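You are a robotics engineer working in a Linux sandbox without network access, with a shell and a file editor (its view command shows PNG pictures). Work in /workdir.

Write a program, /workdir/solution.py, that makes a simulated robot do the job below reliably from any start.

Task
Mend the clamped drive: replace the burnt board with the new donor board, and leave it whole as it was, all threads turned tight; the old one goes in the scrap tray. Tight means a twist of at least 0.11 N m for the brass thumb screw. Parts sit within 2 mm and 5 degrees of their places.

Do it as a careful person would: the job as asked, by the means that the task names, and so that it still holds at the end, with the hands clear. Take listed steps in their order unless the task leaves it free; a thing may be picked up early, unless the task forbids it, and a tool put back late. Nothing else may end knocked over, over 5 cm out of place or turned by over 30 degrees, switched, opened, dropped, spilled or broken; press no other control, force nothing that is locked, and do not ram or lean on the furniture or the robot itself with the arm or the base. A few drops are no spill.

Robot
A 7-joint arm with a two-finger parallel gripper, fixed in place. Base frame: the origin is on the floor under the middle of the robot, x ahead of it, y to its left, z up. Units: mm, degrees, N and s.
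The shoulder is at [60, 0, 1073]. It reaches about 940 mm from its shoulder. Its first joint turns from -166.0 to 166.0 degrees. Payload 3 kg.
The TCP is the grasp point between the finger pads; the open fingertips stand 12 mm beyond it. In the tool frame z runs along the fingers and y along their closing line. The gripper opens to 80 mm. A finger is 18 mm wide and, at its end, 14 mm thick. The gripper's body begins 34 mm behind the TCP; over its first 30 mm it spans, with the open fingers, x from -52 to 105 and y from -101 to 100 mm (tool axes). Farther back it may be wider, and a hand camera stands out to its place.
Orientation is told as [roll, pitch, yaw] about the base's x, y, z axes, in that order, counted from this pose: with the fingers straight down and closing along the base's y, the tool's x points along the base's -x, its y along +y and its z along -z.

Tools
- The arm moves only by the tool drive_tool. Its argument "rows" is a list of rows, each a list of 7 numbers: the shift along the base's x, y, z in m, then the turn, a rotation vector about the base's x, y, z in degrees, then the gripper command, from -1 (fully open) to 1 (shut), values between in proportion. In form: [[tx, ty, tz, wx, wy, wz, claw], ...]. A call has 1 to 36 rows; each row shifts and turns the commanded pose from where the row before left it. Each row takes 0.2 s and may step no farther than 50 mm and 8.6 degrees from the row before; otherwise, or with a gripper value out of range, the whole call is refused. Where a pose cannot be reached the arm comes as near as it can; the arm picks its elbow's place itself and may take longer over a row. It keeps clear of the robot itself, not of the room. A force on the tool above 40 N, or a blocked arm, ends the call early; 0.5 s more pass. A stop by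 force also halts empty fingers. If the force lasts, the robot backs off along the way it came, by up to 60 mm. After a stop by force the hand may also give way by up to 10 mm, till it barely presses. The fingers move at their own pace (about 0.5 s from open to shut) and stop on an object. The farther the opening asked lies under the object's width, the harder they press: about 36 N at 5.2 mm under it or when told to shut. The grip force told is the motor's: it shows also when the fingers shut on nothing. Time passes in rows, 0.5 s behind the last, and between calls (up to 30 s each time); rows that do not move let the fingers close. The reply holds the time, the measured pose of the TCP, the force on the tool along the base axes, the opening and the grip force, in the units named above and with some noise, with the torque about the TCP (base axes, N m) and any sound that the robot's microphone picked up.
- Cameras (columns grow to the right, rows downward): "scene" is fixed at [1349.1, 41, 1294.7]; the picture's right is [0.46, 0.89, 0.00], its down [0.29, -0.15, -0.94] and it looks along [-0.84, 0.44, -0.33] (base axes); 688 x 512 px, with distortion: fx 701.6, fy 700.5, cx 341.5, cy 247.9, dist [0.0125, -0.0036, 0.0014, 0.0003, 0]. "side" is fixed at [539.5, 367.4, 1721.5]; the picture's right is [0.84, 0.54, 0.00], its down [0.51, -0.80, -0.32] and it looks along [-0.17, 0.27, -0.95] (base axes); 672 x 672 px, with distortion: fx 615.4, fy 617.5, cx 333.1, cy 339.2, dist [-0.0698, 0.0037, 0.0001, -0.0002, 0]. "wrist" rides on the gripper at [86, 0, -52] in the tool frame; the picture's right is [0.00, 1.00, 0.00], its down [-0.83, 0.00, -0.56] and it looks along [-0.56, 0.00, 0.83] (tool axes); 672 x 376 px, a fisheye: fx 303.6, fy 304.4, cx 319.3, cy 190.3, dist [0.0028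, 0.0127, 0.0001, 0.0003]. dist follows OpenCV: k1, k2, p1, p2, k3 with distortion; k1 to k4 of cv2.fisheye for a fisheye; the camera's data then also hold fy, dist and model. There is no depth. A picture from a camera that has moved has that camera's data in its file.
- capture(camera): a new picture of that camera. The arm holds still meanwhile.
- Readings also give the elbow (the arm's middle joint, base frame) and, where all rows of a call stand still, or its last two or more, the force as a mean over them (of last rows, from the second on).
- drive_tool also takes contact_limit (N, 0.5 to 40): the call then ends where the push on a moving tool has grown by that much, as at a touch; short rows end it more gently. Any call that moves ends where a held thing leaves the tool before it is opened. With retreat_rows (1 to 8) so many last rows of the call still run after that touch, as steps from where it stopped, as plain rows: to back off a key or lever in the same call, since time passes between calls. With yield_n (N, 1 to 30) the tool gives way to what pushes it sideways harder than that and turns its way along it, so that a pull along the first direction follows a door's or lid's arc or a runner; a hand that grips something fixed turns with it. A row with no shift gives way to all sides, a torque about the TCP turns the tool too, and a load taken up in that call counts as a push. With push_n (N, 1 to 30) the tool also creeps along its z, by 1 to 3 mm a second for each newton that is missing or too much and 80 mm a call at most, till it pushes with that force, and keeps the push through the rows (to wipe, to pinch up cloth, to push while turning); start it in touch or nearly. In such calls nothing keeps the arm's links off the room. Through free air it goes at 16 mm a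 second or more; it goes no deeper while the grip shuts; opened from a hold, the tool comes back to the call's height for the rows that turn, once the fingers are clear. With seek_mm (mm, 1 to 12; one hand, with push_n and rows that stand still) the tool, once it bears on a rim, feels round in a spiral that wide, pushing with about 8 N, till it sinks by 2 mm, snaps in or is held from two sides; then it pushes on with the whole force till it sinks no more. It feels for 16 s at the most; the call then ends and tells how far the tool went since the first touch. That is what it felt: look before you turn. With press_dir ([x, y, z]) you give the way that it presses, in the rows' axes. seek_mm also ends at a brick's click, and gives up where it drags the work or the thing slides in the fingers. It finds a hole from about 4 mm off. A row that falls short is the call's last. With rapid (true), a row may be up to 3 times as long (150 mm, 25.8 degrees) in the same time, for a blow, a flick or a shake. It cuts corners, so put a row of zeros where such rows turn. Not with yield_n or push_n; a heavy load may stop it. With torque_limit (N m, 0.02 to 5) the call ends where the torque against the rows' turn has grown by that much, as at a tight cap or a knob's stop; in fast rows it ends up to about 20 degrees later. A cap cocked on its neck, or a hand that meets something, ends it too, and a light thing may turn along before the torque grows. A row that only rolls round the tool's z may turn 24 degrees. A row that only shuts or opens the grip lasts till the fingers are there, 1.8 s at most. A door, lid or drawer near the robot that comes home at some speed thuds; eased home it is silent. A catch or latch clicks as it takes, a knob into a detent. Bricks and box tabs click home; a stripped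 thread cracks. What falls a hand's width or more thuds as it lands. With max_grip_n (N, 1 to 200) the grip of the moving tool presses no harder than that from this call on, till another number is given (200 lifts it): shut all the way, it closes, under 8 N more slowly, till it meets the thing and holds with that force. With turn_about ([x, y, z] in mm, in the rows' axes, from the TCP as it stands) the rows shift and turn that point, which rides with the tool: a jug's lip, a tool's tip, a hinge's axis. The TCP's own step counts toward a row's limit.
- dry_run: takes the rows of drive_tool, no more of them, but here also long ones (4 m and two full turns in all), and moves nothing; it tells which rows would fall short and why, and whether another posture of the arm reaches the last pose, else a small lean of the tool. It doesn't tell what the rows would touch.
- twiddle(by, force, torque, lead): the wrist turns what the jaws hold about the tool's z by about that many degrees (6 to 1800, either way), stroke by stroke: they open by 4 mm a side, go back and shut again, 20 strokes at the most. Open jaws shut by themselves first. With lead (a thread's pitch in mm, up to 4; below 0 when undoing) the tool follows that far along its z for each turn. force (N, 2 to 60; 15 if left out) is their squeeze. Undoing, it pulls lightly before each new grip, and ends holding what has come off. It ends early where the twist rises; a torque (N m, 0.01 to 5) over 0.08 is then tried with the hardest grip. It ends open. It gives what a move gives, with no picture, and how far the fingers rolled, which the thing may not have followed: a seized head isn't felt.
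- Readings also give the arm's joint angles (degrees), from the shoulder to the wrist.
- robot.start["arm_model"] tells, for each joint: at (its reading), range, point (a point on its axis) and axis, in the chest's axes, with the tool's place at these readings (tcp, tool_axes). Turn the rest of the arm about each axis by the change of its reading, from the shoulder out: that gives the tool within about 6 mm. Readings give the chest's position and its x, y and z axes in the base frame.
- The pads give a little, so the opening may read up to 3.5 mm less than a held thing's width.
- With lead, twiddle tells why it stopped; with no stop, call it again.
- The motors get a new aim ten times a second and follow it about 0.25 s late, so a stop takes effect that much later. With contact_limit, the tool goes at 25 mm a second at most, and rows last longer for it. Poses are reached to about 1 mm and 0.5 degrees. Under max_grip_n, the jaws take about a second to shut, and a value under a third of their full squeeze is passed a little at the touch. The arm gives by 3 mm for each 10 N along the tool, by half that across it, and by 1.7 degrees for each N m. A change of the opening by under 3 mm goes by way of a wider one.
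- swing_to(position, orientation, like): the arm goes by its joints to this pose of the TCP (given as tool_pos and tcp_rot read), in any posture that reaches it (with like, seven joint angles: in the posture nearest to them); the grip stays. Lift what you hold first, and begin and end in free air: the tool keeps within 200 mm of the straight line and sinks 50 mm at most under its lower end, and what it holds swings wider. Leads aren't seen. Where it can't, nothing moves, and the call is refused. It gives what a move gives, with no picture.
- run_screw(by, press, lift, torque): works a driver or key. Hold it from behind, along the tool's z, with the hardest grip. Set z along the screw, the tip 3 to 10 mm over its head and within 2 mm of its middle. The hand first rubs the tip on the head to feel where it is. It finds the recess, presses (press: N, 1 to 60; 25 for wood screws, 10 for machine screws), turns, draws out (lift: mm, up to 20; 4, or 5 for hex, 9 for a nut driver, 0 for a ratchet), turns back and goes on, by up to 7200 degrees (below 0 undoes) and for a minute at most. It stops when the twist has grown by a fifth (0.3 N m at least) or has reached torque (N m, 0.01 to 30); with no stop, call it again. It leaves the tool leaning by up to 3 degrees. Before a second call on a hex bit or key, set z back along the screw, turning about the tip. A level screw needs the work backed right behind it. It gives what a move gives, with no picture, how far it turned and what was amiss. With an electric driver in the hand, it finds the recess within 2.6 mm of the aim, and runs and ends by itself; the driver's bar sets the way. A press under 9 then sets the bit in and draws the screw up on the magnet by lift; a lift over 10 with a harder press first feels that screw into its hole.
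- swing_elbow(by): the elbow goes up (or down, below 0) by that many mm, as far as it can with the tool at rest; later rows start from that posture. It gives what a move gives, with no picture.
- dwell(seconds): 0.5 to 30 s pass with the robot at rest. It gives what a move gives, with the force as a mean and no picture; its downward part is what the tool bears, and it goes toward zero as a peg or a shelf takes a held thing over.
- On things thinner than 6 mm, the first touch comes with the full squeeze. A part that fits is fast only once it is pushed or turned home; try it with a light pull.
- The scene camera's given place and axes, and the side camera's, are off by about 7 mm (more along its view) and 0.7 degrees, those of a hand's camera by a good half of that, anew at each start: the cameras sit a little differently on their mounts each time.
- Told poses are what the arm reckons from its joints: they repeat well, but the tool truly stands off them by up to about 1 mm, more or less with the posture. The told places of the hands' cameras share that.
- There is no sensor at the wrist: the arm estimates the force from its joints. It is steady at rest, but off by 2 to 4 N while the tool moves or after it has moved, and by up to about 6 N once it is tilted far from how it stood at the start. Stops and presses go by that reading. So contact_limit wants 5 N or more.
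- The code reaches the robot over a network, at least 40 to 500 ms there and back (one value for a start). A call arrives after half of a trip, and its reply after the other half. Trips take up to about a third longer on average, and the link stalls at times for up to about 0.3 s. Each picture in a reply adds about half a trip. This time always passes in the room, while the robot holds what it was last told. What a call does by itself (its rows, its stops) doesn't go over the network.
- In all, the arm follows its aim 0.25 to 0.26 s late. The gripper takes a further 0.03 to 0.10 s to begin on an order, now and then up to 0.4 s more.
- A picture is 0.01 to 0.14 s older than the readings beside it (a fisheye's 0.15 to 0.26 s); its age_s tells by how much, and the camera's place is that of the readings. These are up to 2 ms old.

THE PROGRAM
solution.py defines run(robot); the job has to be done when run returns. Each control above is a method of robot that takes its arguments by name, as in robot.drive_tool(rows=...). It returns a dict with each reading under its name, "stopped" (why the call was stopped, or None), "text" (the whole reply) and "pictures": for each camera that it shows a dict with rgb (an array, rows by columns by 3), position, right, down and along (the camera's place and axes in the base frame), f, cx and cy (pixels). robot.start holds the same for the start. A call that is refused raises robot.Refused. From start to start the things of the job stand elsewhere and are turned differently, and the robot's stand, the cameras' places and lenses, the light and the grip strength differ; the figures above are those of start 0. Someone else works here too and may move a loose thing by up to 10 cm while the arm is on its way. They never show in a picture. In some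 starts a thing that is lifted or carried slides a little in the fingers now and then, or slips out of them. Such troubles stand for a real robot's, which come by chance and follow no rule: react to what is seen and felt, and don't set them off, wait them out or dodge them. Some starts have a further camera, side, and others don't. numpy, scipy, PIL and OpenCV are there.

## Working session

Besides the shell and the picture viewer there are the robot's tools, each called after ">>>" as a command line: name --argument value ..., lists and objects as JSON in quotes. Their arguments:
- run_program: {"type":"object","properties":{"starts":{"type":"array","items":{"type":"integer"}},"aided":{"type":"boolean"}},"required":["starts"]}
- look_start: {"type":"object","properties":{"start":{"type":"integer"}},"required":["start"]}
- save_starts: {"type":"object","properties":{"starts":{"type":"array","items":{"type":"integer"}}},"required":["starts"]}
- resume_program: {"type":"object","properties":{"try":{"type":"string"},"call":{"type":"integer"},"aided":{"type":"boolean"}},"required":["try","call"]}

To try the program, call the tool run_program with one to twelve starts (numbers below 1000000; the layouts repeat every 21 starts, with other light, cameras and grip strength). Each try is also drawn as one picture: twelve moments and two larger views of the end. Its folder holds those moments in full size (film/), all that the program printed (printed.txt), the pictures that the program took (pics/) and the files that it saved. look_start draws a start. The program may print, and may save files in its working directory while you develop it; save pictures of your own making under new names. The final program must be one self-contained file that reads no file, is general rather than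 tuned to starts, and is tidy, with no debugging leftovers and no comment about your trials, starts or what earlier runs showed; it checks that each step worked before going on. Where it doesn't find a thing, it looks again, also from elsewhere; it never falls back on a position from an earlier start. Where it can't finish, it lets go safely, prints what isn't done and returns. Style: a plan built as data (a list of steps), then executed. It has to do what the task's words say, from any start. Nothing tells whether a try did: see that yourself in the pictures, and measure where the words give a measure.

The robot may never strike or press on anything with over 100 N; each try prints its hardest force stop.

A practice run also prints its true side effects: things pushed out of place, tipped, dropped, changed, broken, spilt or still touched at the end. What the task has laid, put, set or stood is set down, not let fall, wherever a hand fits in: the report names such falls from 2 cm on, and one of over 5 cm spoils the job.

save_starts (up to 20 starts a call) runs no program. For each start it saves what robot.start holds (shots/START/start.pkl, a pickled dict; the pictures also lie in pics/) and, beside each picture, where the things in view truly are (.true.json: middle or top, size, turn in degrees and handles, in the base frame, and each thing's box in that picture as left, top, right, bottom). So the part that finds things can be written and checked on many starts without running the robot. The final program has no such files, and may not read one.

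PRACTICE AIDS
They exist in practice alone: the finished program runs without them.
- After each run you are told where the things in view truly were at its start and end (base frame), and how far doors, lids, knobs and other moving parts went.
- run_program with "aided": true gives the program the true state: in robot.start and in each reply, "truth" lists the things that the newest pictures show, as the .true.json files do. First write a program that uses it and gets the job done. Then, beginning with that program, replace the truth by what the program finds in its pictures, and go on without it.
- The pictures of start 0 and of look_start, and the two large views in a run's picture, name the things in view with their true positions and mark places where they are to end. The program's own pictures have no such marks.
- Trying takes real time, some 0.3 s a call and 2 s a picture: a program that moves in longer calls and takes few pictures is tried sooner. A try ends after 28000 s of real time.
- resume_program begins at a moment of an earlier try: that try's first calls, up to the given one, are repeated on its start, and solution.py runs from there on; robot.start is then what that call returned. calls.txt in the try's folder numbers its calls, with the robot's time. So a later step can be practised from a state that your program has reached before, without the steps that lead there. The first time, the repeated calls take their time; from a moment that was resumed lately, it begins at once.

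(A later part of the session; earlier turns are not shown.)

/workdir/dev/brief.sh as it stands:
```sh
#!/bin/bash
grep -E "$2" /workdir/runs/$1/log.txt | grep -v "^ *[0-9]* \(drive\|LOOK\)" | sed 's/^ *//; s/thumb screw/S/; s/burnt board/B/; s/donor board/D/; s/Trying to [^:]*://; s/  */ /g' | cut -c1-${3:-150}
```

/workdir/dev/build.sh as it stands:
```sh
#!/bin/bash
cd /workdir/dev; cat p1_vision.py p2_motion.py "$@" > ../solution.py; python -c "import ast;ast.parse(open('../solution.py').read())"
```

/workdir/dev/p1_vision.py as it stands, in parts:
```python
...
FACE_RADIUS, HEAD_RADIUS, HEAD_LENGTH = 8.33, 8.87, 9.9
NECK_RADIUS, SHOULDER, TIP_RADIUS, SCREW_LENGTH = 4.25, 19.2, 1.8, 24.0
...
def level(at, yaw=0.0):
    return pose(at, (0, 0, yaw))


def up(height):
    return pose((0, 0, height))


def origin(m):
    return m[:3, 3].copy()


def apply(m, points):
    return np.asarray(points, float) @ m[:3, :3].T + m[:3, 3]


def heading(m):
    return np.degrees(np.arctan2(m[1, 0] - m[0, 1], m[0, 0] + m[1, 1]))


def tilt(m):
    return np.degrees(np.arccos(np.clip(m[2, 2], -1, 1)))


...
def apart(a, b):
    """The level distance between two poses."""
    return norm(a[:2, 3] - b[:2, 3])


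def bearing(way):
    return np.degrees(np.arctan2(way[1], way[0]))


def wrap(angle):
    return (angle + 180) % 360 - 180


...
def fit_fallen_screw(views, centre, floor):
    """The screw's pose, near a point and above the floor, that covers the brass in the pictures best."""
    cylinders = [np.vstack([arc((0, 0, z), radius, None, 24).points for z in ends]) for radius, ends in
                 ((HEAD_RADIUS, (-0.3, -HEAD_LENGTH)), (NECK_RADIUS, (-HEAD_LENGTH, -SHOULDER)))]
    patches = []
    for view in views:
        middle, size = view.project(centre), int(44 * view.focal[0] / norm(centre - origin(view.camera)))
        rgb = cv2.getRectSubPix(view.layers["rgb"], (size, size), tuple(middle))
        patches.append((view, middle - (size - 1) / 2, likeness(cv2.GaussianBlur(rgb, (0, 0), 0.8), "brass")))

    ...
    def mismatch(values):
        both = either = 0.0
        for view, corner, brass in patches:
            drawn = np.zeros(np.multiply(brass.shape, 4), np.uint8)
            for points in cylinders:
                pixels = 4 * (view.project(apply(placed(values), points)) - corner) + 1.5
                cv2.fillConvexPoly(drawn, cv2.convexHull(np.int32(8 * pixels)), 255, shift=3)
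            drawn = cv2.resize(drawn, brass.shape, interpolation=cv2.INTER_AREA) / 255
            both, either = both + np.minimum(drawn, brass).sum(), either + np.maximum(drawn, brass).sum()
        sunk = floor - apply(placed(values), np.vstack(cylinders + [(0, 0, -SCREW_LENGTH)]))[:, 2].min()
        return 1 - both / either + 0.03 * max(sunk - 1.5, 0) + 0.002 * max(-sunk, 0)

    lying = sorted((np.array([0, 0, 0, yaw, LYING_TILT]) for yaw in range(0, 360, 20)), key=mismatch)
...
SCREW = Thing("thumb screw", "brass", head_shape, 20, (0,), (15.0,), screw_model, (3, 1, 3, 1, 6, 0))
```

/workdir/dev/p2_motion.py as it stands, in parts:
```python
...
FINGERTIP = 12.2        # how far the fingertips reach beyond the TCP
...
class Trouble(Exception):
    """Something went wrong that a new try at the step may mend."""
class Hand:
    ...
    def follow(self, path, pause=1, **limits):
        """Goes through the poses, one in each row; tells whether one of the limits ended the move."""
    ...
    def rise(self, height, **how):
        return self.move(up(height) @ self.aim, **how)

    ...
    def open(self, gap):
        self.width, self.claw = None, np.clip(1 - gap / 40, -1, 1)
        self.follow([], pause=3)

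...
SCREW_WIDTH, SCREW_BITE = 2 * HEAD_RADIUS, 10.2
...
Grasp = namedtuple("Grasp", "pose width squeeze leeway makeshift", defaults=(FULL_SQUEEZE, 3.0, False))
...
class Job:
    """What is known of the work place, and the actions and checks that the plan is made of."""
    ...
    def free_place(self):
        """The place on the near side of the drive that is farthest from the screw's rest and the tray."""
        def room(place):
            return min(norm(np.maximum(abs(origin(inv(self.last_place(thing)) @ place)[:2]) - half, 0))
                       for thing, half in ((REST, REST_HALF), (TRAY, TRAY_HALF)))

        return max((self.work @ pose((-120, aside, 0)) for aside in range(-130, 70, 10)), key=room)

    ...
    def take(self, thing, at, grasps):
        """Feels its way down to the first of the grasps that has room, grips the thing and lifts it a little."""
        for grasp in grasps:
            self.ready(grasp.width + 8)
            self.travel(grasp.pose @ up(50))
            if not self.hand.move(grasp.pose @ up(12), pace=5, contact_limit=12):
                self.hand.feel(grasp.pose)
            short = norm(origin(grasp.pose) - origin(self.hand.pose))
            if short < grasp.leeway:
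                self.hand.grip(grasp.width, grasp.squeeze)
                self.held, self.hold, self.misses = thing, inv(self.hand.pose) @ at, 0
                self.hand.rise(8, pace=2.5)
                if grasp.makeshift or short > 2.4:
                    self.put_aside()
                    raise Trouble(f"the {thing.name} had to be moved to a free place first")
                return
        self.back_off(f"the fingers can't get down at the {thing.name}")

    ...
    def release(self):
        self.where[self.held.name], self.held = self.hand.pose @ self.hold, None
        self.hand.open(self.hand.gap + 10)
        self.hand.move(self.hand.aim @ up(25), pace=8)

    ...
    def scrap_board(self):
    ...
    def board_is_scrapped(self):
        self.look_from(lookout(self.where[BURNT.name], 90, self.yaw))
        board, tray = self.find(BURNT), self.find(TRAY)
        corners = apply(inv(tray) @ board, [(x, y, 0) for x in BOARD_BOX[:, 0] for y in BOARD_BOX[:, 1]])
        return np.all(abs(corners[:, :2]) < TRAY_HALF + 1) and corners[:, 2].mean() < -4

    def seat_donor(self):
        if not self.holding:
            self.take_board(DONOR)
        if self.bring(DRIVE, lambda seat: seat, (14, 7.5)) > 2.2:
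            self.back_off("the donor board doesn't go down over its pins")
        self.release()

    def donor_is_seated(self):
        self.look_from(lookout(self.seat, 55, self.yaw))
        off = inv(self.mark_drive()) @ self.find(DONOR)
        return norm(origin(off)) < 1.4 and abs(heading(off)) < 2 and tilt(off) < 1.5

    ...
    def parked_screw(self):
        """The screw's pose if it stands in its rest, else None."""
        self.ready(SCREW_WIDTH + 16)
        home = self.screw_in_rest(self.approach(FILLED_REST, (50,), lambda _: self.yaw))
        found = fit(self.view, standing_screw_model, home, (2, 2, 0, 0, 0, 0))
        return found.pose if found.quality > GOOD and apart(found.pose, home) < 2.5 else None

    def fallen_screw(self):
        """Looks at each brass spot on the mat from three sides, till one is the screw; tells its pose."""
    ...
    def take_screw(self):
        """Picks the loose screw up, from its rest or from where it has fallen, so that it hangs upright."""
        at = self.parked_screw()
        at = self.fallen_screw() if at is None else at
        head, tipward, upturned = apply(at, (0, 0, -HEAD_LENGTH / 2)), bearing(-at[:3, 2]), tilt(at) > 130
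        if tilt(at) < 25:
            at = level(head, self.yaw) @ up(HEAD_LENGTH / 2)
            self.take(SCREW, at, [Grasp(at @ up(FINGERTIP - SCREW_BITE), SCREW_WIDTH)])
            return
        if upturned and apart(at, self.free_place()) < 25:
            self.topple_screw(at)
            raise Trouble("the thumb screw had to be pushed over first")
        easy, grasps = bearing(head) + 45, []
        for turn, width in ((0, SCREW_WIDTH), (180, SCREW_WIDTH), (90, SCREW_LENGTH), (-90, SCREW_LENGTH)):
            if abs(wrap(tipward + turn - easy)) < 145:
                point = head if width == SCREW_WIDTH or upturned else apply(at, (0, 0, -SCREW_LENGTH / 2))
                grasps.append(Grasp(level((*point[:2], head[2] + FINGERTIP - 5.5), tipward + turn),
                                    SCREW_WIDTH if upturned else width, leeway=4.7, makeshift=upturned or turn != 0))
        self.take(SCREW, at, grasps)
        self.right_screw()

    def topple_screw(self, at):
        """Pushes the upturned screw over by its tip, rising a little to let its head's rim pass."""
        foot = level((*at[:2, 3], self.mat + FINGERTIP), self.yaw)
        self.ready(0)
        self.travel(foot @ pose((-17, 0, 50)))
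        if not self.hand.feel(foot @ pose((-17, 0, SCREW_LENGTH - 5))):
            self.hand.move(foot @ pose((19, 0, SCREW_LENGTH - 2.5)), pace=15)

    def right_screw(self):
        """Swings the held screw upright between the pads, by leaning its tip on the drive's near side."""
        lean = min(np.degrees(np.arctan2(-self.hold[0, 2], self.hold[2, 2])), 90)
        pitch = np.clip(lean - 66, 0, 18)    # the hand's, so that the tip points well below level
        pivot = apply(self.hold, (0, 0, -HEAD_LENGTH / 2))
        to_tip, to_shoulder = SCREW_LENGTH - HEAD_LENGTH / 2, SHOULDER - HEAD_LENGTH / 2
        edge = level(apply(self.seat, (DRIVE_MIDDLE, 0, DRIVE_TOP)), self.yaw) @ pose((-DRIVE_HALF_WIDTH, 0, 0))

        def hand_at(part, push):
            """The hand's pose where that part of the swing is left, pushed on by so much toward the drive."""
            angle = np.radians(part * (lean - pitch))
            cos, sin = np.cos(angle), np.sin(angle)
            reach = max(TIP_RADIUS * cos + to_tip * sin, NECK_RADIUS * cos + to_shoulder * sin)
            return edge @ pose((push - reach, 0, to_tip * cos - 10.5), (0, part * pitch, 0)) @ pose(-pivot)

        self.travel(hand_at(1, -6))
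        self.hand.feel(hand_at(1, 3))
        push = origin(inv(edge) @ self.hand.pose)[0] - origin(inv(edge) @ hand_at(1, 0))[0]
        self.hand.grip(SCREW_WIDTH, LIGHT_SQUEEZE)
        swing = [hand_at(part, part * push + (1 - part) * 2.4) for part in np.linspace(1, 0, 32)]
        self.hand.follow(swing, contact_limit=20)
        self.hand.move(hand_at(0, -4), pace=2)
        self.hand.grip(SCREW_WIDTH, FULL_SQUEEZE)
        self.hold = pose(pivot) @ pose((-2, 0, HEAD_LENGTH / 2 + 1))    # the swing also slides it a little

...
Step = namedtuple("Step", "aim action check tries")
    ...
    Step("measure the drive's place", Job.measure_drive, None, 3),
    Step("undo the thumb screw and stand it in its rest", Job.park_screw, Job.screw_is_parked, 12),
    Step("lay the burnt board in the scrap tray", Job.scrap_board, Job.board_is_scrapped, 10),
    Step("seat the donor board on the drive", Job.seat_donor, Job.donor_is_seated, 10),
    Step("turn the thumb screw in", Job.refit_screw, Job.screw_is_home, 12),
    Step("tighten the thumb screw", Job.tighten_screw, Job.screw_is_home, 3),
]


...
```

```bash
cd /workdir/dev; python - <<'EOF'
s=open('p1_vision.py').read()
s=s.replace('''        return 1 - both / either + 0.03 * max(sunk - 1.5, 0) + 0.002 * max(-sunk, 0)
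''','''        return 1 - both / either + 0.03 * max(sunk - 1.5, 0) + 0.003 * np.clip(-sunk, 0, 10)
''')
s=s.replace('''    """The screw's pose, near a point and above the floor, that covers the brass in the pictures best."""''',
'''    """The screw's pose near a point that covers the brass in the pictures best; on the floor, if in doubt."""''')
open('p1_vision.py','w').write(s)

s=open('p2_motion.py').read()
s=s.replace('to_tip * cos - 10.5)','to_tip * cos - 9)')
s=s.replace('''        swing = [hand_at(part, part * push + (1 - part) * 2.4) for part in np.linspace(1, 0, 32)]
        self.hand.follow(swing, contact_limit=20)
''','''        swing = [hand_at(part, part * push) for part in np.linspace(1, 0, 30)]
        self.hand.follow(swing + [up(-1.5) @ hand_at(0, more) for more in (0, 1, 2, 2.6)], contact_limit=20)
''')
s=s.replace('''                self.hand.rise(8, pace=2.5)
                if grasp.makeshift''','''                if self.hand.rise(8, pace=2.5, contact_limit=10):
                    self.release()
                    raise Trouble(f"the {thing.name} doesn't come free")
                if grasp.makeshift''')
old=s[s.index('        at = self.parked_screw()\n        at = self.fallen_screw()'):s.index('    def topple_screw')]
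new='''        at = self.parked_screw()
        at = self.fallen_screw() if at is None else at
        head = apply(at, (0, 0, -HEAD_LENGTH / 2))
        if tilt(at) < 25:
            at = level(head, self.yaw) @ up(HEAD_LENGTH / 2)
            self.take(SCREW, at, [Grasp(at @ up(FINGERTIP - SCREW_BITE), SCREW_WIDTH)])
        elif tilt(at) < 130:
            self.take(SCREW, at, self.lying_grasps(at))
            self.right_screw()
        elif apart(at, self.free_place()) > 25:
            neck = apply(at, (0, 0, -HEAD_LENGTH - 2.5)) + (0, 0, FINGERTIP)
            self.take(SCREW, at, [Grasp(level(neck, self.yaw + turn), 2 * NECK_RADIUS, makeshift=True)
                                  for turn in (0, -90, -45, 45)])
        else:
            self.topple_screw(at)
            raise Trouble("the thumb screw had to be pushed over first")

    def lying_grasps(self, at):
        """Across the lying screw's head with its tip ahead; else, as makeshifts, with its tip behind, or end to end."""
        head, middle = apply(at, [(0, 0, -HEAD_LENGTH / 2), (0, 0, -SCREW_LENGTH / 2)])
        tipward, height = bearing(middle - head), head[2] + FINGERTIP - 5.5
        return [Grasp(level((*point[:2], height), tipward + turn), width, leeway=4.7, makeshift=turn != 0)
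                for turn, point, width in ((0, head, SCREW_WIDTH), (180, head, SCREW_WIDTH),
                                           (90, middle, SCREW_LENGTH), (-90, middle, SCREW_LENGTH))
                if abs(wrap(tipward + turn - bearing(head) - 45)) < 145]

'''
s=s.replace(old,new)
open('p2_motion.py','w').write(s)
EOF
./build.sh dbg.py inject.py
```

```text
(no output)
```

>>> run_program --starts '[21,34,36]' --aided true

```text
start 21: the program ran to its end; ended at 1278 s after 680 calls; force stops 0; side effects: none; picture: runs/038_start21/film.png
truly, at the start (base frame, mm): donor board middle [203.0, 577.0, 770.0], turned -8.0 degrees; brass thumb screw middle [397.0, 633.0, 795.0], turned 0.0 degrees; burnt board middle [395.0, 635.0, 790.0], turned 0.0 degrees; scrap tray top [527.0, 540.0, 756.0], turned 0.0 degrees; screw rest middle [330.0, 490.0, 759.0], turned 0.0 degrees; scrap tray middle [527.0, 540.0, 763.0], turned 0.0 degrees; board rest middle [203.0, 577.0, 759.0], turned -8.0 degrees
truly, at the end (base frame, mm): donor board middle [395.0, 635.0, 790.0], turned 0.0 degrees; brass thumb screw middle [397.0, 633.0, 795.0], turned -95.0 degrees; burnt board middle [520.0, 540.0, 760.0], turned 0.0 degrees; scrap tray top [527.0, 540.0, 756.0], turned 0.0 degrees; screw rest middle [330.0, 490.0, 759.0], turned 0.0 degrees; scrap tray middle [527.0, 540.0, 763.0], turned 0.0 degrees; board rest middle [203.0, 577.0, 759.0], turned -8.0 degrees; yellow cloth middle [683.0, 565.0, 768.0], its own corners [[764.0, 545.0, 757.0], [705.0, 510.0, 751.0], [618.0, 481.0, 757.0], [687.0, 695.0, 751.0]], 35% lying open
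Trying to undo the thumb screw and stand it in its rest: injected slip.
Trying to undo the thumb screw and stand it in its rest: the fingers can't get down at the thumb screw.
Trying to undo the thumb screw and stand it in its rest: the fingers can't get down at the thumb screw.
Trying to undo the thumb screw and stand it in its rest: the fingers can't get down at the thumb screw.
Trying to undo the thumb screw and stand it in its rest: the fingers can't get down at the thumb screw.
Trying to undo the thumb screw and stand it in its rest: the fingers can't get down at the thumb screw.
Trying to undo the thumb screw and stand it in its rest: the fingers can't get down at the thumb screw.
Trying to undo the thumb screw and stand it in its rest: the thumb screw had to be moved to a free place first.
Trying to undo the thumb screw and stand it in its rest: the fingers shut to 0 mm on a thing of 18 mm.
Trying to undo the thumb screw and stand it in its rest: what is held can't be lined up with the screw rest.
Trying to lay the burnt board in the scrap tray: injected slip.
Trying to seat the donor board on the drive: injected slip.
Trying to seat the donor board on the drive: the donor board had to be moved to a free place first.
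Trying to turn the thumb screw in: injected slip.
Trying to turn the thumb screw in: what is held can't be lined up with the drive.
The drive is mended.

start 34: the program ran to its end; ended at 986 s after 507 calls; force stops 0; side effects: none; picture: runs/038_start34/film.png
truly, at the start (base frame, mm): donor board middle [212.0, 557.0, 770.0], turned 10.0 degrees; brass thumb screw middle [397.0, 683.0, 795.0], turned 0.0 degrees; burnt board middle [395.0, 685.0, 790.0], turned 0.0 degrees; scrap tray top [527.0, 590.0, 756.0], turned 0.0 degrees; screw rest middle [330.0, 540.0, 759.0], turned 0.0 degrees; board rest middle [212.0, 557.0, 759.0], turned 10.0 degrees
truly, at the end (base frame, mm): donor board middle [395.0, 685.0, 790.0], turned 0.0 degrees; brass thumb screw middle [397.0, 683.0, 795.0], turned -49.0 degrees; burnt board middle [521.0, 590.0, 760.0], turned 0.0 degrees; scrap tray top [527.0, 590.0, 756.0], turned 0.0 degrees; screw rest middle [331.0, 542.0, 759.0], turned 1.0 degrees; scrap tray middle [527.0, 590.0, 763.0], turned 0.0 degrees; board rest middle [212.0, 557.0, 759.0], turned 10.0 degrees; yellow cloth middle [683.0, 614.0, 768.0], its own corners [[765.0, 595.0, 757.0], [706.0, 559.0, 751.0], [618.0, 531.0, 757.0], [687.0, 745.0, 751.0]], 35% lying open
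Trying to undo the thumb screw and stand it in its rest: injected slip.
Trying to undo the thumb screw and stand it in its rest: it slipped out of the fingers.
Trying to undo the thumb screw and stand it in its rest: it slipped out of the fingers.
Trying to undo the thumb screw and stand it in its rest: the thumb screw had to be moved to a free place first.
Trying to undo the thumb screw and stand it in its rest: it slipped out of the fingers.
Trying to undo the thumb screw and stand it in its rest: the thumb screw had to be pushed over first.
Trying to lay the burnt board in the scrap tray: injected slip.
Trying to seat the donor board on the drive: injected slip.
Trying to seat the donor board on the drive: it slipped out of the fingers.
Trying to seat the donor board on the drive: what is held can't be lined up with the drive.
Trying to seat the donor board on the drive: the check fails.
Trying to turn the thumb screw in: injected slip.
Trying to turn the thumb screw in: the thumb screw had to be moved to a free place first.
The drive is mended.

start 36: the program ran to its end; ended at 844 s after 383 calls; force stops 0; side effects: none; picture: runs/038_start36/film.png
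truly, at the start (base frame, mm): donor board middle [271.0, 442.0, 770.0], turned -9.0 degrees; brass thumb screw middle [447.0, 583.0, 795.0], turned 0.0 degrees; burnt board middle [445.0, 585.0, 790.0], turned 0.0 degrees; scrap tray top [577.0, 490.0, 756.0], turned 0.0 degrees; screw rest middle [380.0, 440.0, 759.0], turned 0.0 degrees; board rest middle [271.0, 442.0, 759.0], turned -9.0 degrees; scrap tray middle [577.0, 490.0, 763.0], turned 0.0 degrees; ribbed case lid middle [55.0, 585.0, 758.0], turned 12.0 degrees
truly, at the end (base frame, mm): donor board middle [445.0, 585.0, 790.0], turned 0.0 degrees; brass thumb screw middle [447.0, 583.0, 795.0], turned -144.0 degrees; burnt board middle [570.0, 490.0, 760.0], turned 0.0 degrees; scrap tray top [577.0, 490.0, 756.0], turned 0.0 degrees; screw rest middle [378.0, 444.0, 759.0], turned -2.0 degrees; scrap tray middle [577.0, 490.0, 763.0], turned 0.0 degrees; board rest middle [274.0, 444.0, 759.0], turned -8.0 degrees; yellow cloth middle [733.0, 514.0, 768.0], its own corners [[815.0, 495.0, 757.0], [756.0, 459.0, 751.0], [668.0, 431.0, 757.0], [737.0, 645.0, 751.0]], 35% lying open; leaflet middle [393.0, 887.0, 883.0], turned 3.0 degrees
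Trying to undo the thumb screw and stand it in its rest: injected slip.
Trying to undo the thumb screw and stand it in its rest: it slipped out of the fingers.
Trying to lay the burnt board in the scrap tray: injected slip.
Trying to lay the burnt board in the scrap tray: the burnt board had to be moved to a free place first.
Trying to seat the donor board on the drive: injected slip.
Trying to seat the donor board on the drive: the fingers can't get down at the donor board.
Trying to seat the donor board on the drive: the donor board had to be moved to a free place first.
Trying to turn the thumb screw in: injected slip.
Trying to turn the thumb screw in: the thumb screw had to be moved to a free place first.
The drive is mended.
```

```bash
cd /workdir/dev; n=$(grep -n "FALLEN" ../runs/038_start21/log.txt | head -1 | cut -d: -f1); sed -n "$n,$((n+30))p" ../runs/038_start21/log.txt | sed 's/<take_screw<park_screw//; s/ Mz [-0-9.]*//' | cut -c1-130; ./brief.sh 038_start21 'HOLD thumb|FALLEN|PRINT' 170 | sed 's/FALLEN 3 \[[^]]*\]/F/; s/ at \[[^t]*t[0-9.]* / /' | sed -n '13,60p' | uniq -w 22
```

```text
      FALLEN 3 [321.13 557.91 762.81] q0.89 [325.46 559.91 759.59] y-164.0 t92.1 axis -164 true [326.0, 560.0, 761.0] y106 t90
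 48 drive open<ready<take t190 [289.2, 582.0, 835.9] [0.0, 0.2, 145.0] g 25.6 F [1.5, 0.2, 0.1]  
 49 drive take t194 [318.5, 558.1, 830.9] [0.0, 0.1, 15.8] g 25.6 F [1.2, 0.3, -0.4]  
 50 drive take t195 [318.1, 558.0, 815.8] [0.0, 0.0, 15.9] g 25.6 F [0.1, 0.3, -0.2]  
 51 drive take t198 [317.7, 558.7, 793.1] [0.1, 0.1, 15.9] g 25.6 F [0.1, -0.5, 0.8] stopped in row 8: the force on the tool chang
 52 drive rise<ready<take t199 [318.1, 557.5, 830.9] [0.1, 0.0, 15.9] g 25.6 F [2.1, 0.4, -0.7]  
 53 drive take t204 [318.0, 557.2, 830.5] [0.0, 0.0, -163.9] g 25.6 F [1.5, 0.0, 0.6]  
 54 drive take t205 [318.0, 557.9, 815.6] [0.0, 0.0, -164.0] g 25.6 F [1.3, 0.3, 0.0]  
 55 drive take t207 [318.2, 557.8, 793.3] [-0.1, 0.0, -164.0] g 25.6 F [0.5, -1.4, 2.5] stopped in row 7: the force on the tool ch
 56 drive rise<ready<take t209 [318.4, 558.4, 830.6] [0.0, 0.0, -164.0] g 25.6 F [1.8, 0.3, 0.9]  
 57 drive open<ready<take t210 [318.3, 558.5, 830.6] [0.0, 0.0, -164.0] g 31.6 F [1.9, 0.3, 0.9]  
 58 drive take t213 [325.8, 559.3, 830.8] [0.2, -0.5, 106.2] g 31.6 F [1.1, 0.3, -0.9]  
 59 drive take t214 [325.8, 559.2, 815.5] [0.1, 0.0, 105.8] g 31.6 F [1.7, 1.0, 0.9]  
 60 drive take t217 [325.1, 559.6, 777.9] [0.2, 0.0, 105.8] g 31.6 F [1.1, 0.5, -0.1]  
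 61 drive feel<take t219 [325.3, 559.5, 771.1] [-0.1, -0.1, 106.3] g 31.6 F [1.6, 0.7, 0.0] stopped in row 6: the force on the too
 62 drive feel<take t220 [325.6, 559.6, 771.1] [-0.1, -0.1, 106.2] g 31.6 F [1.2, 0.7, 0.0] stopped in row 3: the force on the too
 63 drive rise<back_off<take t221 [325.5, 559.1, 778.8] [-0.1, -0.1, 105.7] g 31.6 F [2.2, 0.8, -0.2]  
PRINT Trying to undo the thumb screw and stand it in its rest: the fingers can't get down at the thumb screw.
 64 drive rise<ready<screw_height<park_screw t223 [325.5, 559.4, 831.4] [-0.1, -0.1, 105.7] g 31.6 F [1.0, -0.1, 0.2]  
 65 drive open<ready<screw_height<park_screw t224 [325.6, 559.4, 831.5] [-0.1, -0.1, 105.7] g 33.6 F [0.9, -0.5, 0.0]  
 66 drive look_from<screw_height<park_screw t226 [396.2, 632.7, 831.0] [-0.1, 0.1, 89.7] g 33.6 F [0.5, -0.4, -1.5]  
 67 drive look_from<screw_height<park_screw t226 [396.1, 632.7, 827.8] [-0.1, 0.0, 89.8] g 33.6 F [0.5, 0.1, -1.4]  
 68 LOOK look_from<screw_height<park_screw
      MARK_DRIVE [-0.19 -0.01  0.  ]
      SCREW_HEIGHT None true [326.0, 560.0, 761.0] y106 t90
 69 drive rise<look_from<approach<parked_screw t228 [396.2, 632.7, 830.6] [-0.1, 0.0, 89.8] g 33.6 F [0.9, 0.5, -0.8]  
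 70 drive look_from<approach<parked_screw t230 [329.3, 488.8, 831.0] [0.1, -0.1, 89.8] g 33.6 F [1.8, 0.2, -0.9]  
 71 drive look_from<approach<parked_screw t231 [328.9, 489.1, 806.8] [0.1, 0.0, 89.8] g 33.6 F [2.0, -0.6, -0.2]  
 72 LOOK look_from<approach<parked_screw
      SEES screw rest True q1.00 [329.06 488.91 757.9 ] y-0.3 t0.0 true [330.0, 489.0, 759.0] y0 t0 0.0s
      PARKED_SCREW None true [326.0, 560.0, 761.0] y106 t90
PRINT the fingers can't get down at the thumb screw.
F q0.89 [325.26 559.66 760.67] y-164.3 t92.4 axis -164 true [326.0, 560.0, 761.0] y106 t90
PRINT the thumb screw had to be moved to a free place first.
F q0.91 [415.75 526.67 760. ] y-90.4 t95.5 axis -90 true [417.0, 526.0, 761.0] y-180 t90
PRINT the fingers shut to 0 mm on a thing of 18 mm.
F q0.45 [622.16 495.5 765.92] y84.8 t26.3 axis 85 true [417.0, 446.0, 761.0] y178 t90
F q0.26 [ 51.17 635.71 762.03] y100.4 t104.3 axis 100 true [417.0, 446.0, 761.0] y178 t90
F q0.32 [ 46.82 655.27 762.2 ] y102.6 t104.6 axis 103 true [417.0, 446.0, 761.0] y178 t90
F q0.90 [415.65 446.76 760.02] y-93.0 t96.2 axis -93 true [417.0, 446.0, 761.0] y178 t90
HOLD S False q0.88 [-1.74 -0.25 -1.29] [0. 0. 0.] true [329.0, 488.0, 794.0] y116 t16
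HOLD S False q0.85 [-1.74 -0.25 -1.29] [0. 0. 0.] true [329.0, 488.0, 795.0] y116 t16
HOLD S False q0.88 [-1.74 -0.25 -1.29] [0. 0. 0.] true [329.0, 487.0, 795.0] y117 t15
HOLD S False q0.85 [-1.74 -0.25 -1.29] [0. 0. 0.] true [329.0, 487.0, 795.0] y117 t15
HOLD S False q0.90 [-1.74 -0.25 -1.29] [0. 0. 0.] true [329.0, 487.0, 795.0] y117 t15
PRINT what is held can't be lined up with the screw rest.
F q0.93 [414.53 505.17 757.68] y-89.6 t62.5 axis -90 true [415.0, 505.0, 759.0] y134 t64
HOLD S True q0.88 [-2.56 -0.11 -2.01] [-0. -2.78 0.14] true [330.0, 489.0, 796.0] y112 t3
HOLD S True q0.90 [-2.92 -0.1 -1.72] [-0. -2.23 0.17] true [330.0, 489.0, 782.0] y112 t1
PRINT injected slip.
PRINT the donor board had to be moved to a free place first.
PRINT injected slip.
F q0.87 [360.27 566.01 761.35] y-1.7 t5.3 axis 178 true [361.0, 564.0, 763.0] y116 t31
HOLD S False q0.94 [ 0.63 0.29 -2.28] [0.38 0.1 0. ] true [398.0, 630.0, 810.0] y116 t32
HOLD S False q0.92 [ 0.63 0.29 -2.28] [0.38 0.1 0. ] true [398.0, 630.0, 810.0] y116 t32
HOLD S False q0.91 [ 0.63 0.29 -2.28] [0.38 0.1 0. ] true [397.0, 631.0, 811.0] y116 t32
HOLD S False q1.00 [ 0.63 0.29 -2.28] [0.38 0.1 0. ] true [397.0, 631.0, 811.0] y116 t32
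HOLD S False q0.96 [ 0.63 0.29 -2.28] [0.38 0.1 0. ] true [398.0, 630.0, 810.0] y116 t32
HOLD S False q1.00 [ 0.63 0.29 -2.28] [0.38 0.1 0. ] true [398.0, 630.0, 810.0] y116 t32
HOLD S False q0.90 [ 0.63 0.29 -2.28] [0.38 0.1 0. ] true [398.0, 630.0, 810.0] y116 t32
PRINT what is held can't be lined up with the drive.
F q0.91 [414.75 512.69 758.19] y-0.3 t66.8 axis -0 true [416.0, 513.0, 759.0] y57 t64
HOLD S True q0.94 [-2.33 -0.14 -2.07] [0. 2.39 0.23] true [397.0, 631.0, 809.0] y-56 t2
PRINT The drive is mended.
```

```bash
cd /workdir/dev; for s in 34 36; do grep -B4 "PRINT.*it slipped" ../runs/038_start$s/log.txt | grep -v "^--" | sed 's/<take_screw<park_screw//; s/ Mz [-0-9.]*//; s/ F \[[^]]*\]//; s/PRINT.*/P/' | cut -c1-130; done; ./brief.sh 038_start34 'HOLD donor|SEES donor|BRING|PRINT.*donor' 170 | cut -c1-150 | sed -n '3,40p'
```

```text
 54 drive rise<take t202 [329.2, 578.1, 775.9] [0.0, 0.1, 46.4] g 16.3  
 55 drive rise<put_aside<take t203 [329.1, 578.0, 807.8] [0.0, 0.1, 46.4] g 16.3  
 57 drive open<put_aside<take t206 [416.4, 570.3, 807.5] [-0.1, 0.0, 90.0] g 25.9  
 57 drive put_aside<take t206 [416.4, 570.3, 807.5] [-0.1, 0.0, 90.0] g 25.9  
P
 82 drive rise<take t238 [390.9, 544.4, 775.9] [0.1, 0.0, 84.8] g 16.6  
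 83 drive rise<put_aside<take t239 [391.8, 544.5, 808.4] [0.1, -0.1, 84.7] g 16.6  
 85 drive open<put_aside<take t243 [405.8, 555.2, 807.4] [-0.1, 0.0, 133.1] g 27.0  
 85 drive put_aside<take t243 [405.8, 555.2, 807.4] [-0.1, 0.0, 133.1] g 27.0  
P
141 drive rise<take t324 [420.5, 563.8, 776.4] [0.1, 0.1, -0.6] g 16.6  
142 drive rise<right_screw t325 [420.6, 563.9, 810.1] [0.1, 0.1, -0.6] g 16.6  
144 drive open<right_screw t328 [390.3, 582.5, 810.5] [-0.4, 7.0, 37.0] g 27.0  
144 drive right_screw t328 [390.3, 582.5, 810.5] [-0.4, 7.0, 37.0] g 27.0  
P
285 drive rise<take<take_board<seat_donor t513 [275.0, 585.4, 781.4] [-0.3, -1.4, 102.0] g 7.8  
286 drive rise<look_from<bring<seat_donor t514 [274.7, 584.7, 812.2] [-0.3, -1.5, 102.0] g 7.8  
288 drive open<look_from<bring<seat_donor t517 [367.2, 647.1, 813.0] [0.0, -0.2, 93.9] g 17.7  
288 drive look_from<bring<seat_donor t517 [367.2, 647.1, 813.0] [0.0, -0.2, 93.9] g 17.7  
P
 54 drive rise<take t207 [363.6, 490.8, 776.3] [0.1, 0.0, 42.6] g 16.7  
 55 drive rise<right_screw t208 [363.4, 490.6, 809.2] [0.1, 0.0, 42.5] g 16.7  
 57 drive open<right_screw t212 [390.5, 508.9, 809.3] [0.0, 14.7, 81.0] g 27.0  
 57 drive right_screw t212 [390.5, 508.9, 809.3] [0.0, 14.7, 81.0] g 27.0  
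P
BRING -1.15 true [521.0, 590.0, 760.0] y0 t0
SEES D True q1.00 [212.53 555.39 771.03] y9.8 t0.7 true [212.0, 557.0, 770.0] y10 t0 0.0s
SEES D True q1.00 [212.91 555.78 770.7 ] y9.8 t0.2 true [212.0, 557.0, 770.0] y10 t0 0.0s
PRINT injected slip.
SEES D True q1.00 [253.54 585.59 763.39] y12.0 t1.6 true [253.0, 587.0, 764.0] y12 t2 0.2s
SEES D True q1.00 [253.66 585.38 764.06] y12.0 t1.4 true [253.0, 587.0, 764.0] y12 t2 0.0s
SEES D True q1.00 [253.53 585.47 763.72] y12.0 t1.4 true [253.0, 587.0, 764.0] y12 t2 0.0s
PRINT it slipped out of the fingers.
SEES D False q0.38 true [327.0, 610.0, 776.0] y1 t25 1.0s
SEES D False q0.30 true [327.0, 610.0, 776.0] y1 t25 0.9s
SEES D False q0.59 true [327.0, 610.0, 776.0] y1 t25 0.9s
SEES D True q0.92 [327.77 610.6 779.42] y2.1 t10.1 true [327.0, 610.0, 776.0] y1 t25 0.2s
SEES D True q0.98 [327.51 608.67 775.19] y0.8 t25.6 true [327.0, 610.0, 776.0] y1 t25 0.0s
SEES D True q1.00 [327.5 608.92 776.09] y0.9 t26.2 true [327.0, 610.0, 776.0] y1 t25 0.0s
SEES D True q1.00 [327.26 608.66 775.42] y0.9 t25.9 true [327.0, 610.0, 776.0] y1 t25 0.0s
HOLD D True q1.00 [ 4.73 20.77 -13.36] [-89.77 0.06 15.32] at [390.41 677.08 818.86] y0.4 t1.6 true [391.0, 677.0, 818.0] y0 t2
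HOLD D True q0.97 [ 4.69 20.75 -13.34] [-89.76 0.01 15.24] at [389.73 677.59 817.09] y0.3 t1.6 true [391.0, 677.0, 818.0] y0 t2
HOLD D True q1.00 [ 4.71 20.74 -13.34] [-89.72 0.1 15.29] at [389.85 676.77 817.18] y0.3 t1.4 true [390.0, 677.0, 817.0] y0 t1
HOLD D True q1.00 [ 4.72 20.75 -13.34] [-89.74 0.09 15.35] at [389.74 676.45 816.27] y0.3 t1.4 true [390.0, 677.0, 816.0] y0 t1
HOLD D True q1.00 [ 4.69 20.74 -13.33] [-89.71 0.1 15.33] at [389.53 675.41 815.33] y0.3 t1.2 true [390.0, 676.0, 815.0] y0 t1
HOLD D True q1.00 [ 4.68 20.73 -13.32] [-89.69 0.09 15.3 ] at [389.54 675.4 815.13] y0.3 t1.2 true [390.0, 676.0, 815.0] y0 t1
HOLD D True q1.00 [ 4.74 20.75 -13.38] [-89.75 0.08 15.4 ] at [389.71 675.74 814.06] y0.3 t1.3 true [390.0, 676.0, 814.0] y0 t1
HOLD D True q0.97 [ 4.72 20.74 -13.38] [-89.74 0.01 15.35] at [389.52 675.03 813.97] y0.3 t1.3 true [390.0, 675.0, 814.0] y0 t1
PRINT what is held can't be lined up with the drive.
SEES D True q1.00 [413.63 563.16 755.99] y-0.3 t0.3 true [415.0, 564.0, 756.0] y0 t0 0.0s
SEES D True q1.00 [414.57 562.74 756.4 ] y-0.3 t0.4 true [415.0, 564.0, 756.0] y0 t0 0.0s
HOLD D True q0.96 [ 4.65 20.8 -13.24] [-90.07 0.82 0.53] at [395.3 684.09 804.98] y-0.2 t1.3 true [395.0, 685.0, 805.0] y0 t1
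HOLD D True q0.96 [ 4.65 20.78 -13.22] [-90.04 0.92 0.51] at [395.25 684.6 797.71] y-0.2 t0.0 true [395.0, 685.0, 797.0] y0 t1
BRING -0.14 true [395.0, 685.0, 790.0] y0 t0
SEES D True q0.97 [394.51 684.73 791.58] y-0.1 t0.2 true [395.0, 685.0, 790.0] y0 t0 0.0s
PRINT the check fails.
SEES D True q0.98 [395.17 684.38 791.32] y-0.1 t0.5 true [395.0, 685.0, 790.0] y0 t0 0.0s
SEES D True q1.00 [395.46 684.17 790.53] y-0.1 t0.3 true [395.0, 685.0, 790.0] y0 t0 0.0s
HOLD D True q1.00 [ 4.74 20.75 -13.18] [-89.9 0.8 0.39] at [395.29 684. 804.61] y0.1 t0.9 true [395.0, 685.0, 804.0] y0 t0
HOLD D True q1.00 [ 4.82 20.78 -13.18] [-89.83 0.9 0.35] at [394.52 684.57 798.4 ] y0.1 t0.1 true [395.0, 685.0, 798.0] y0 t1
BRING 0.06 true [396.0, 685.0, 790.0] y0 t0
SEES D True q0.97 [395.5 684.5 791.28] y-0.1 t0.3 true [396.0, 685.0, 790.0] y0 t0 0.0s
BRING -0.31 true [397.0, 682.0, 798.0] y4 t2
```

```bash
cd /workdir/dev; python - <<'EOF'
s=open('p2_motion.py').read()
old=s[s.index('    def lying_grasps'):s.index('    def topple_screw')]
new='''    def lying_grasps(self, at):
        """Across the lying screw's head with its tip ahead; as makeshifts, with its tip behind or end to end."""
        head, middle = apply(at, [(0, 0, -HEAD_LENGTH / 2), (0, 0, -SCREW_LENGTH / 2)])
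        tipward, height = bearing(middle - head), head[2] + FINGERTIP - 5.5
        ways = [(0, head, SCREW_WIDTH), (180, head, SCREW_WIDTH), (90, middle, SCREW_LENGTH),
                (-90, middle, SCREW_LENGTH)]
        return [Grasp(level((*point[:2], height), tipward + turn), width, leeway=leeway, makeshift=turn != 0)
                for leeway in (4.2, 6.5) for turn, point, width in ways
                if abs(wrap(tipward + turn - bearing(head) - 45)) < 145]

'''
s=s.replace(old,new)
s=s.replace('return norm(origin(off)) < 1.4 and abs(heading(off)) < 2 and tilt(off) < 1.5','return norm(origin(off)) < 2.4 and abs(heading(off)) < 2 and tilt(off) < 1.5')
s=s.replace('''    def seat_donor(self):''','''    def keep_board_scrapped(self):
        if self.holding or not self.board_is_scrapped():
            self.scrap_board()

    def seat_donor(self):''')
s=s.replace('''    Step("tighten the thumb screw", Job.tighten_screw, Job.screw_is_home, 3),
''','''    Step("tighten the thumb screw", Job.tighten_screw, Job.screw_is_home, 3),
    Step("see that the burnt board is still in the tray", Job.keep_board_scrapped, Job.board_is_scrapped, 5),
''')
s=s.replace('Job.screw_is_parked, 12)','Job.screw_is_parked, 15)').replace('Job.refit_screw, Job.screw_is_home, 12)','Job.refit_screw, Job.screw_is_home, 15)')
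open('p2_motion.py','w').write(s)
EOF
./build.sh dbg.py
```

```text
(no output)
```

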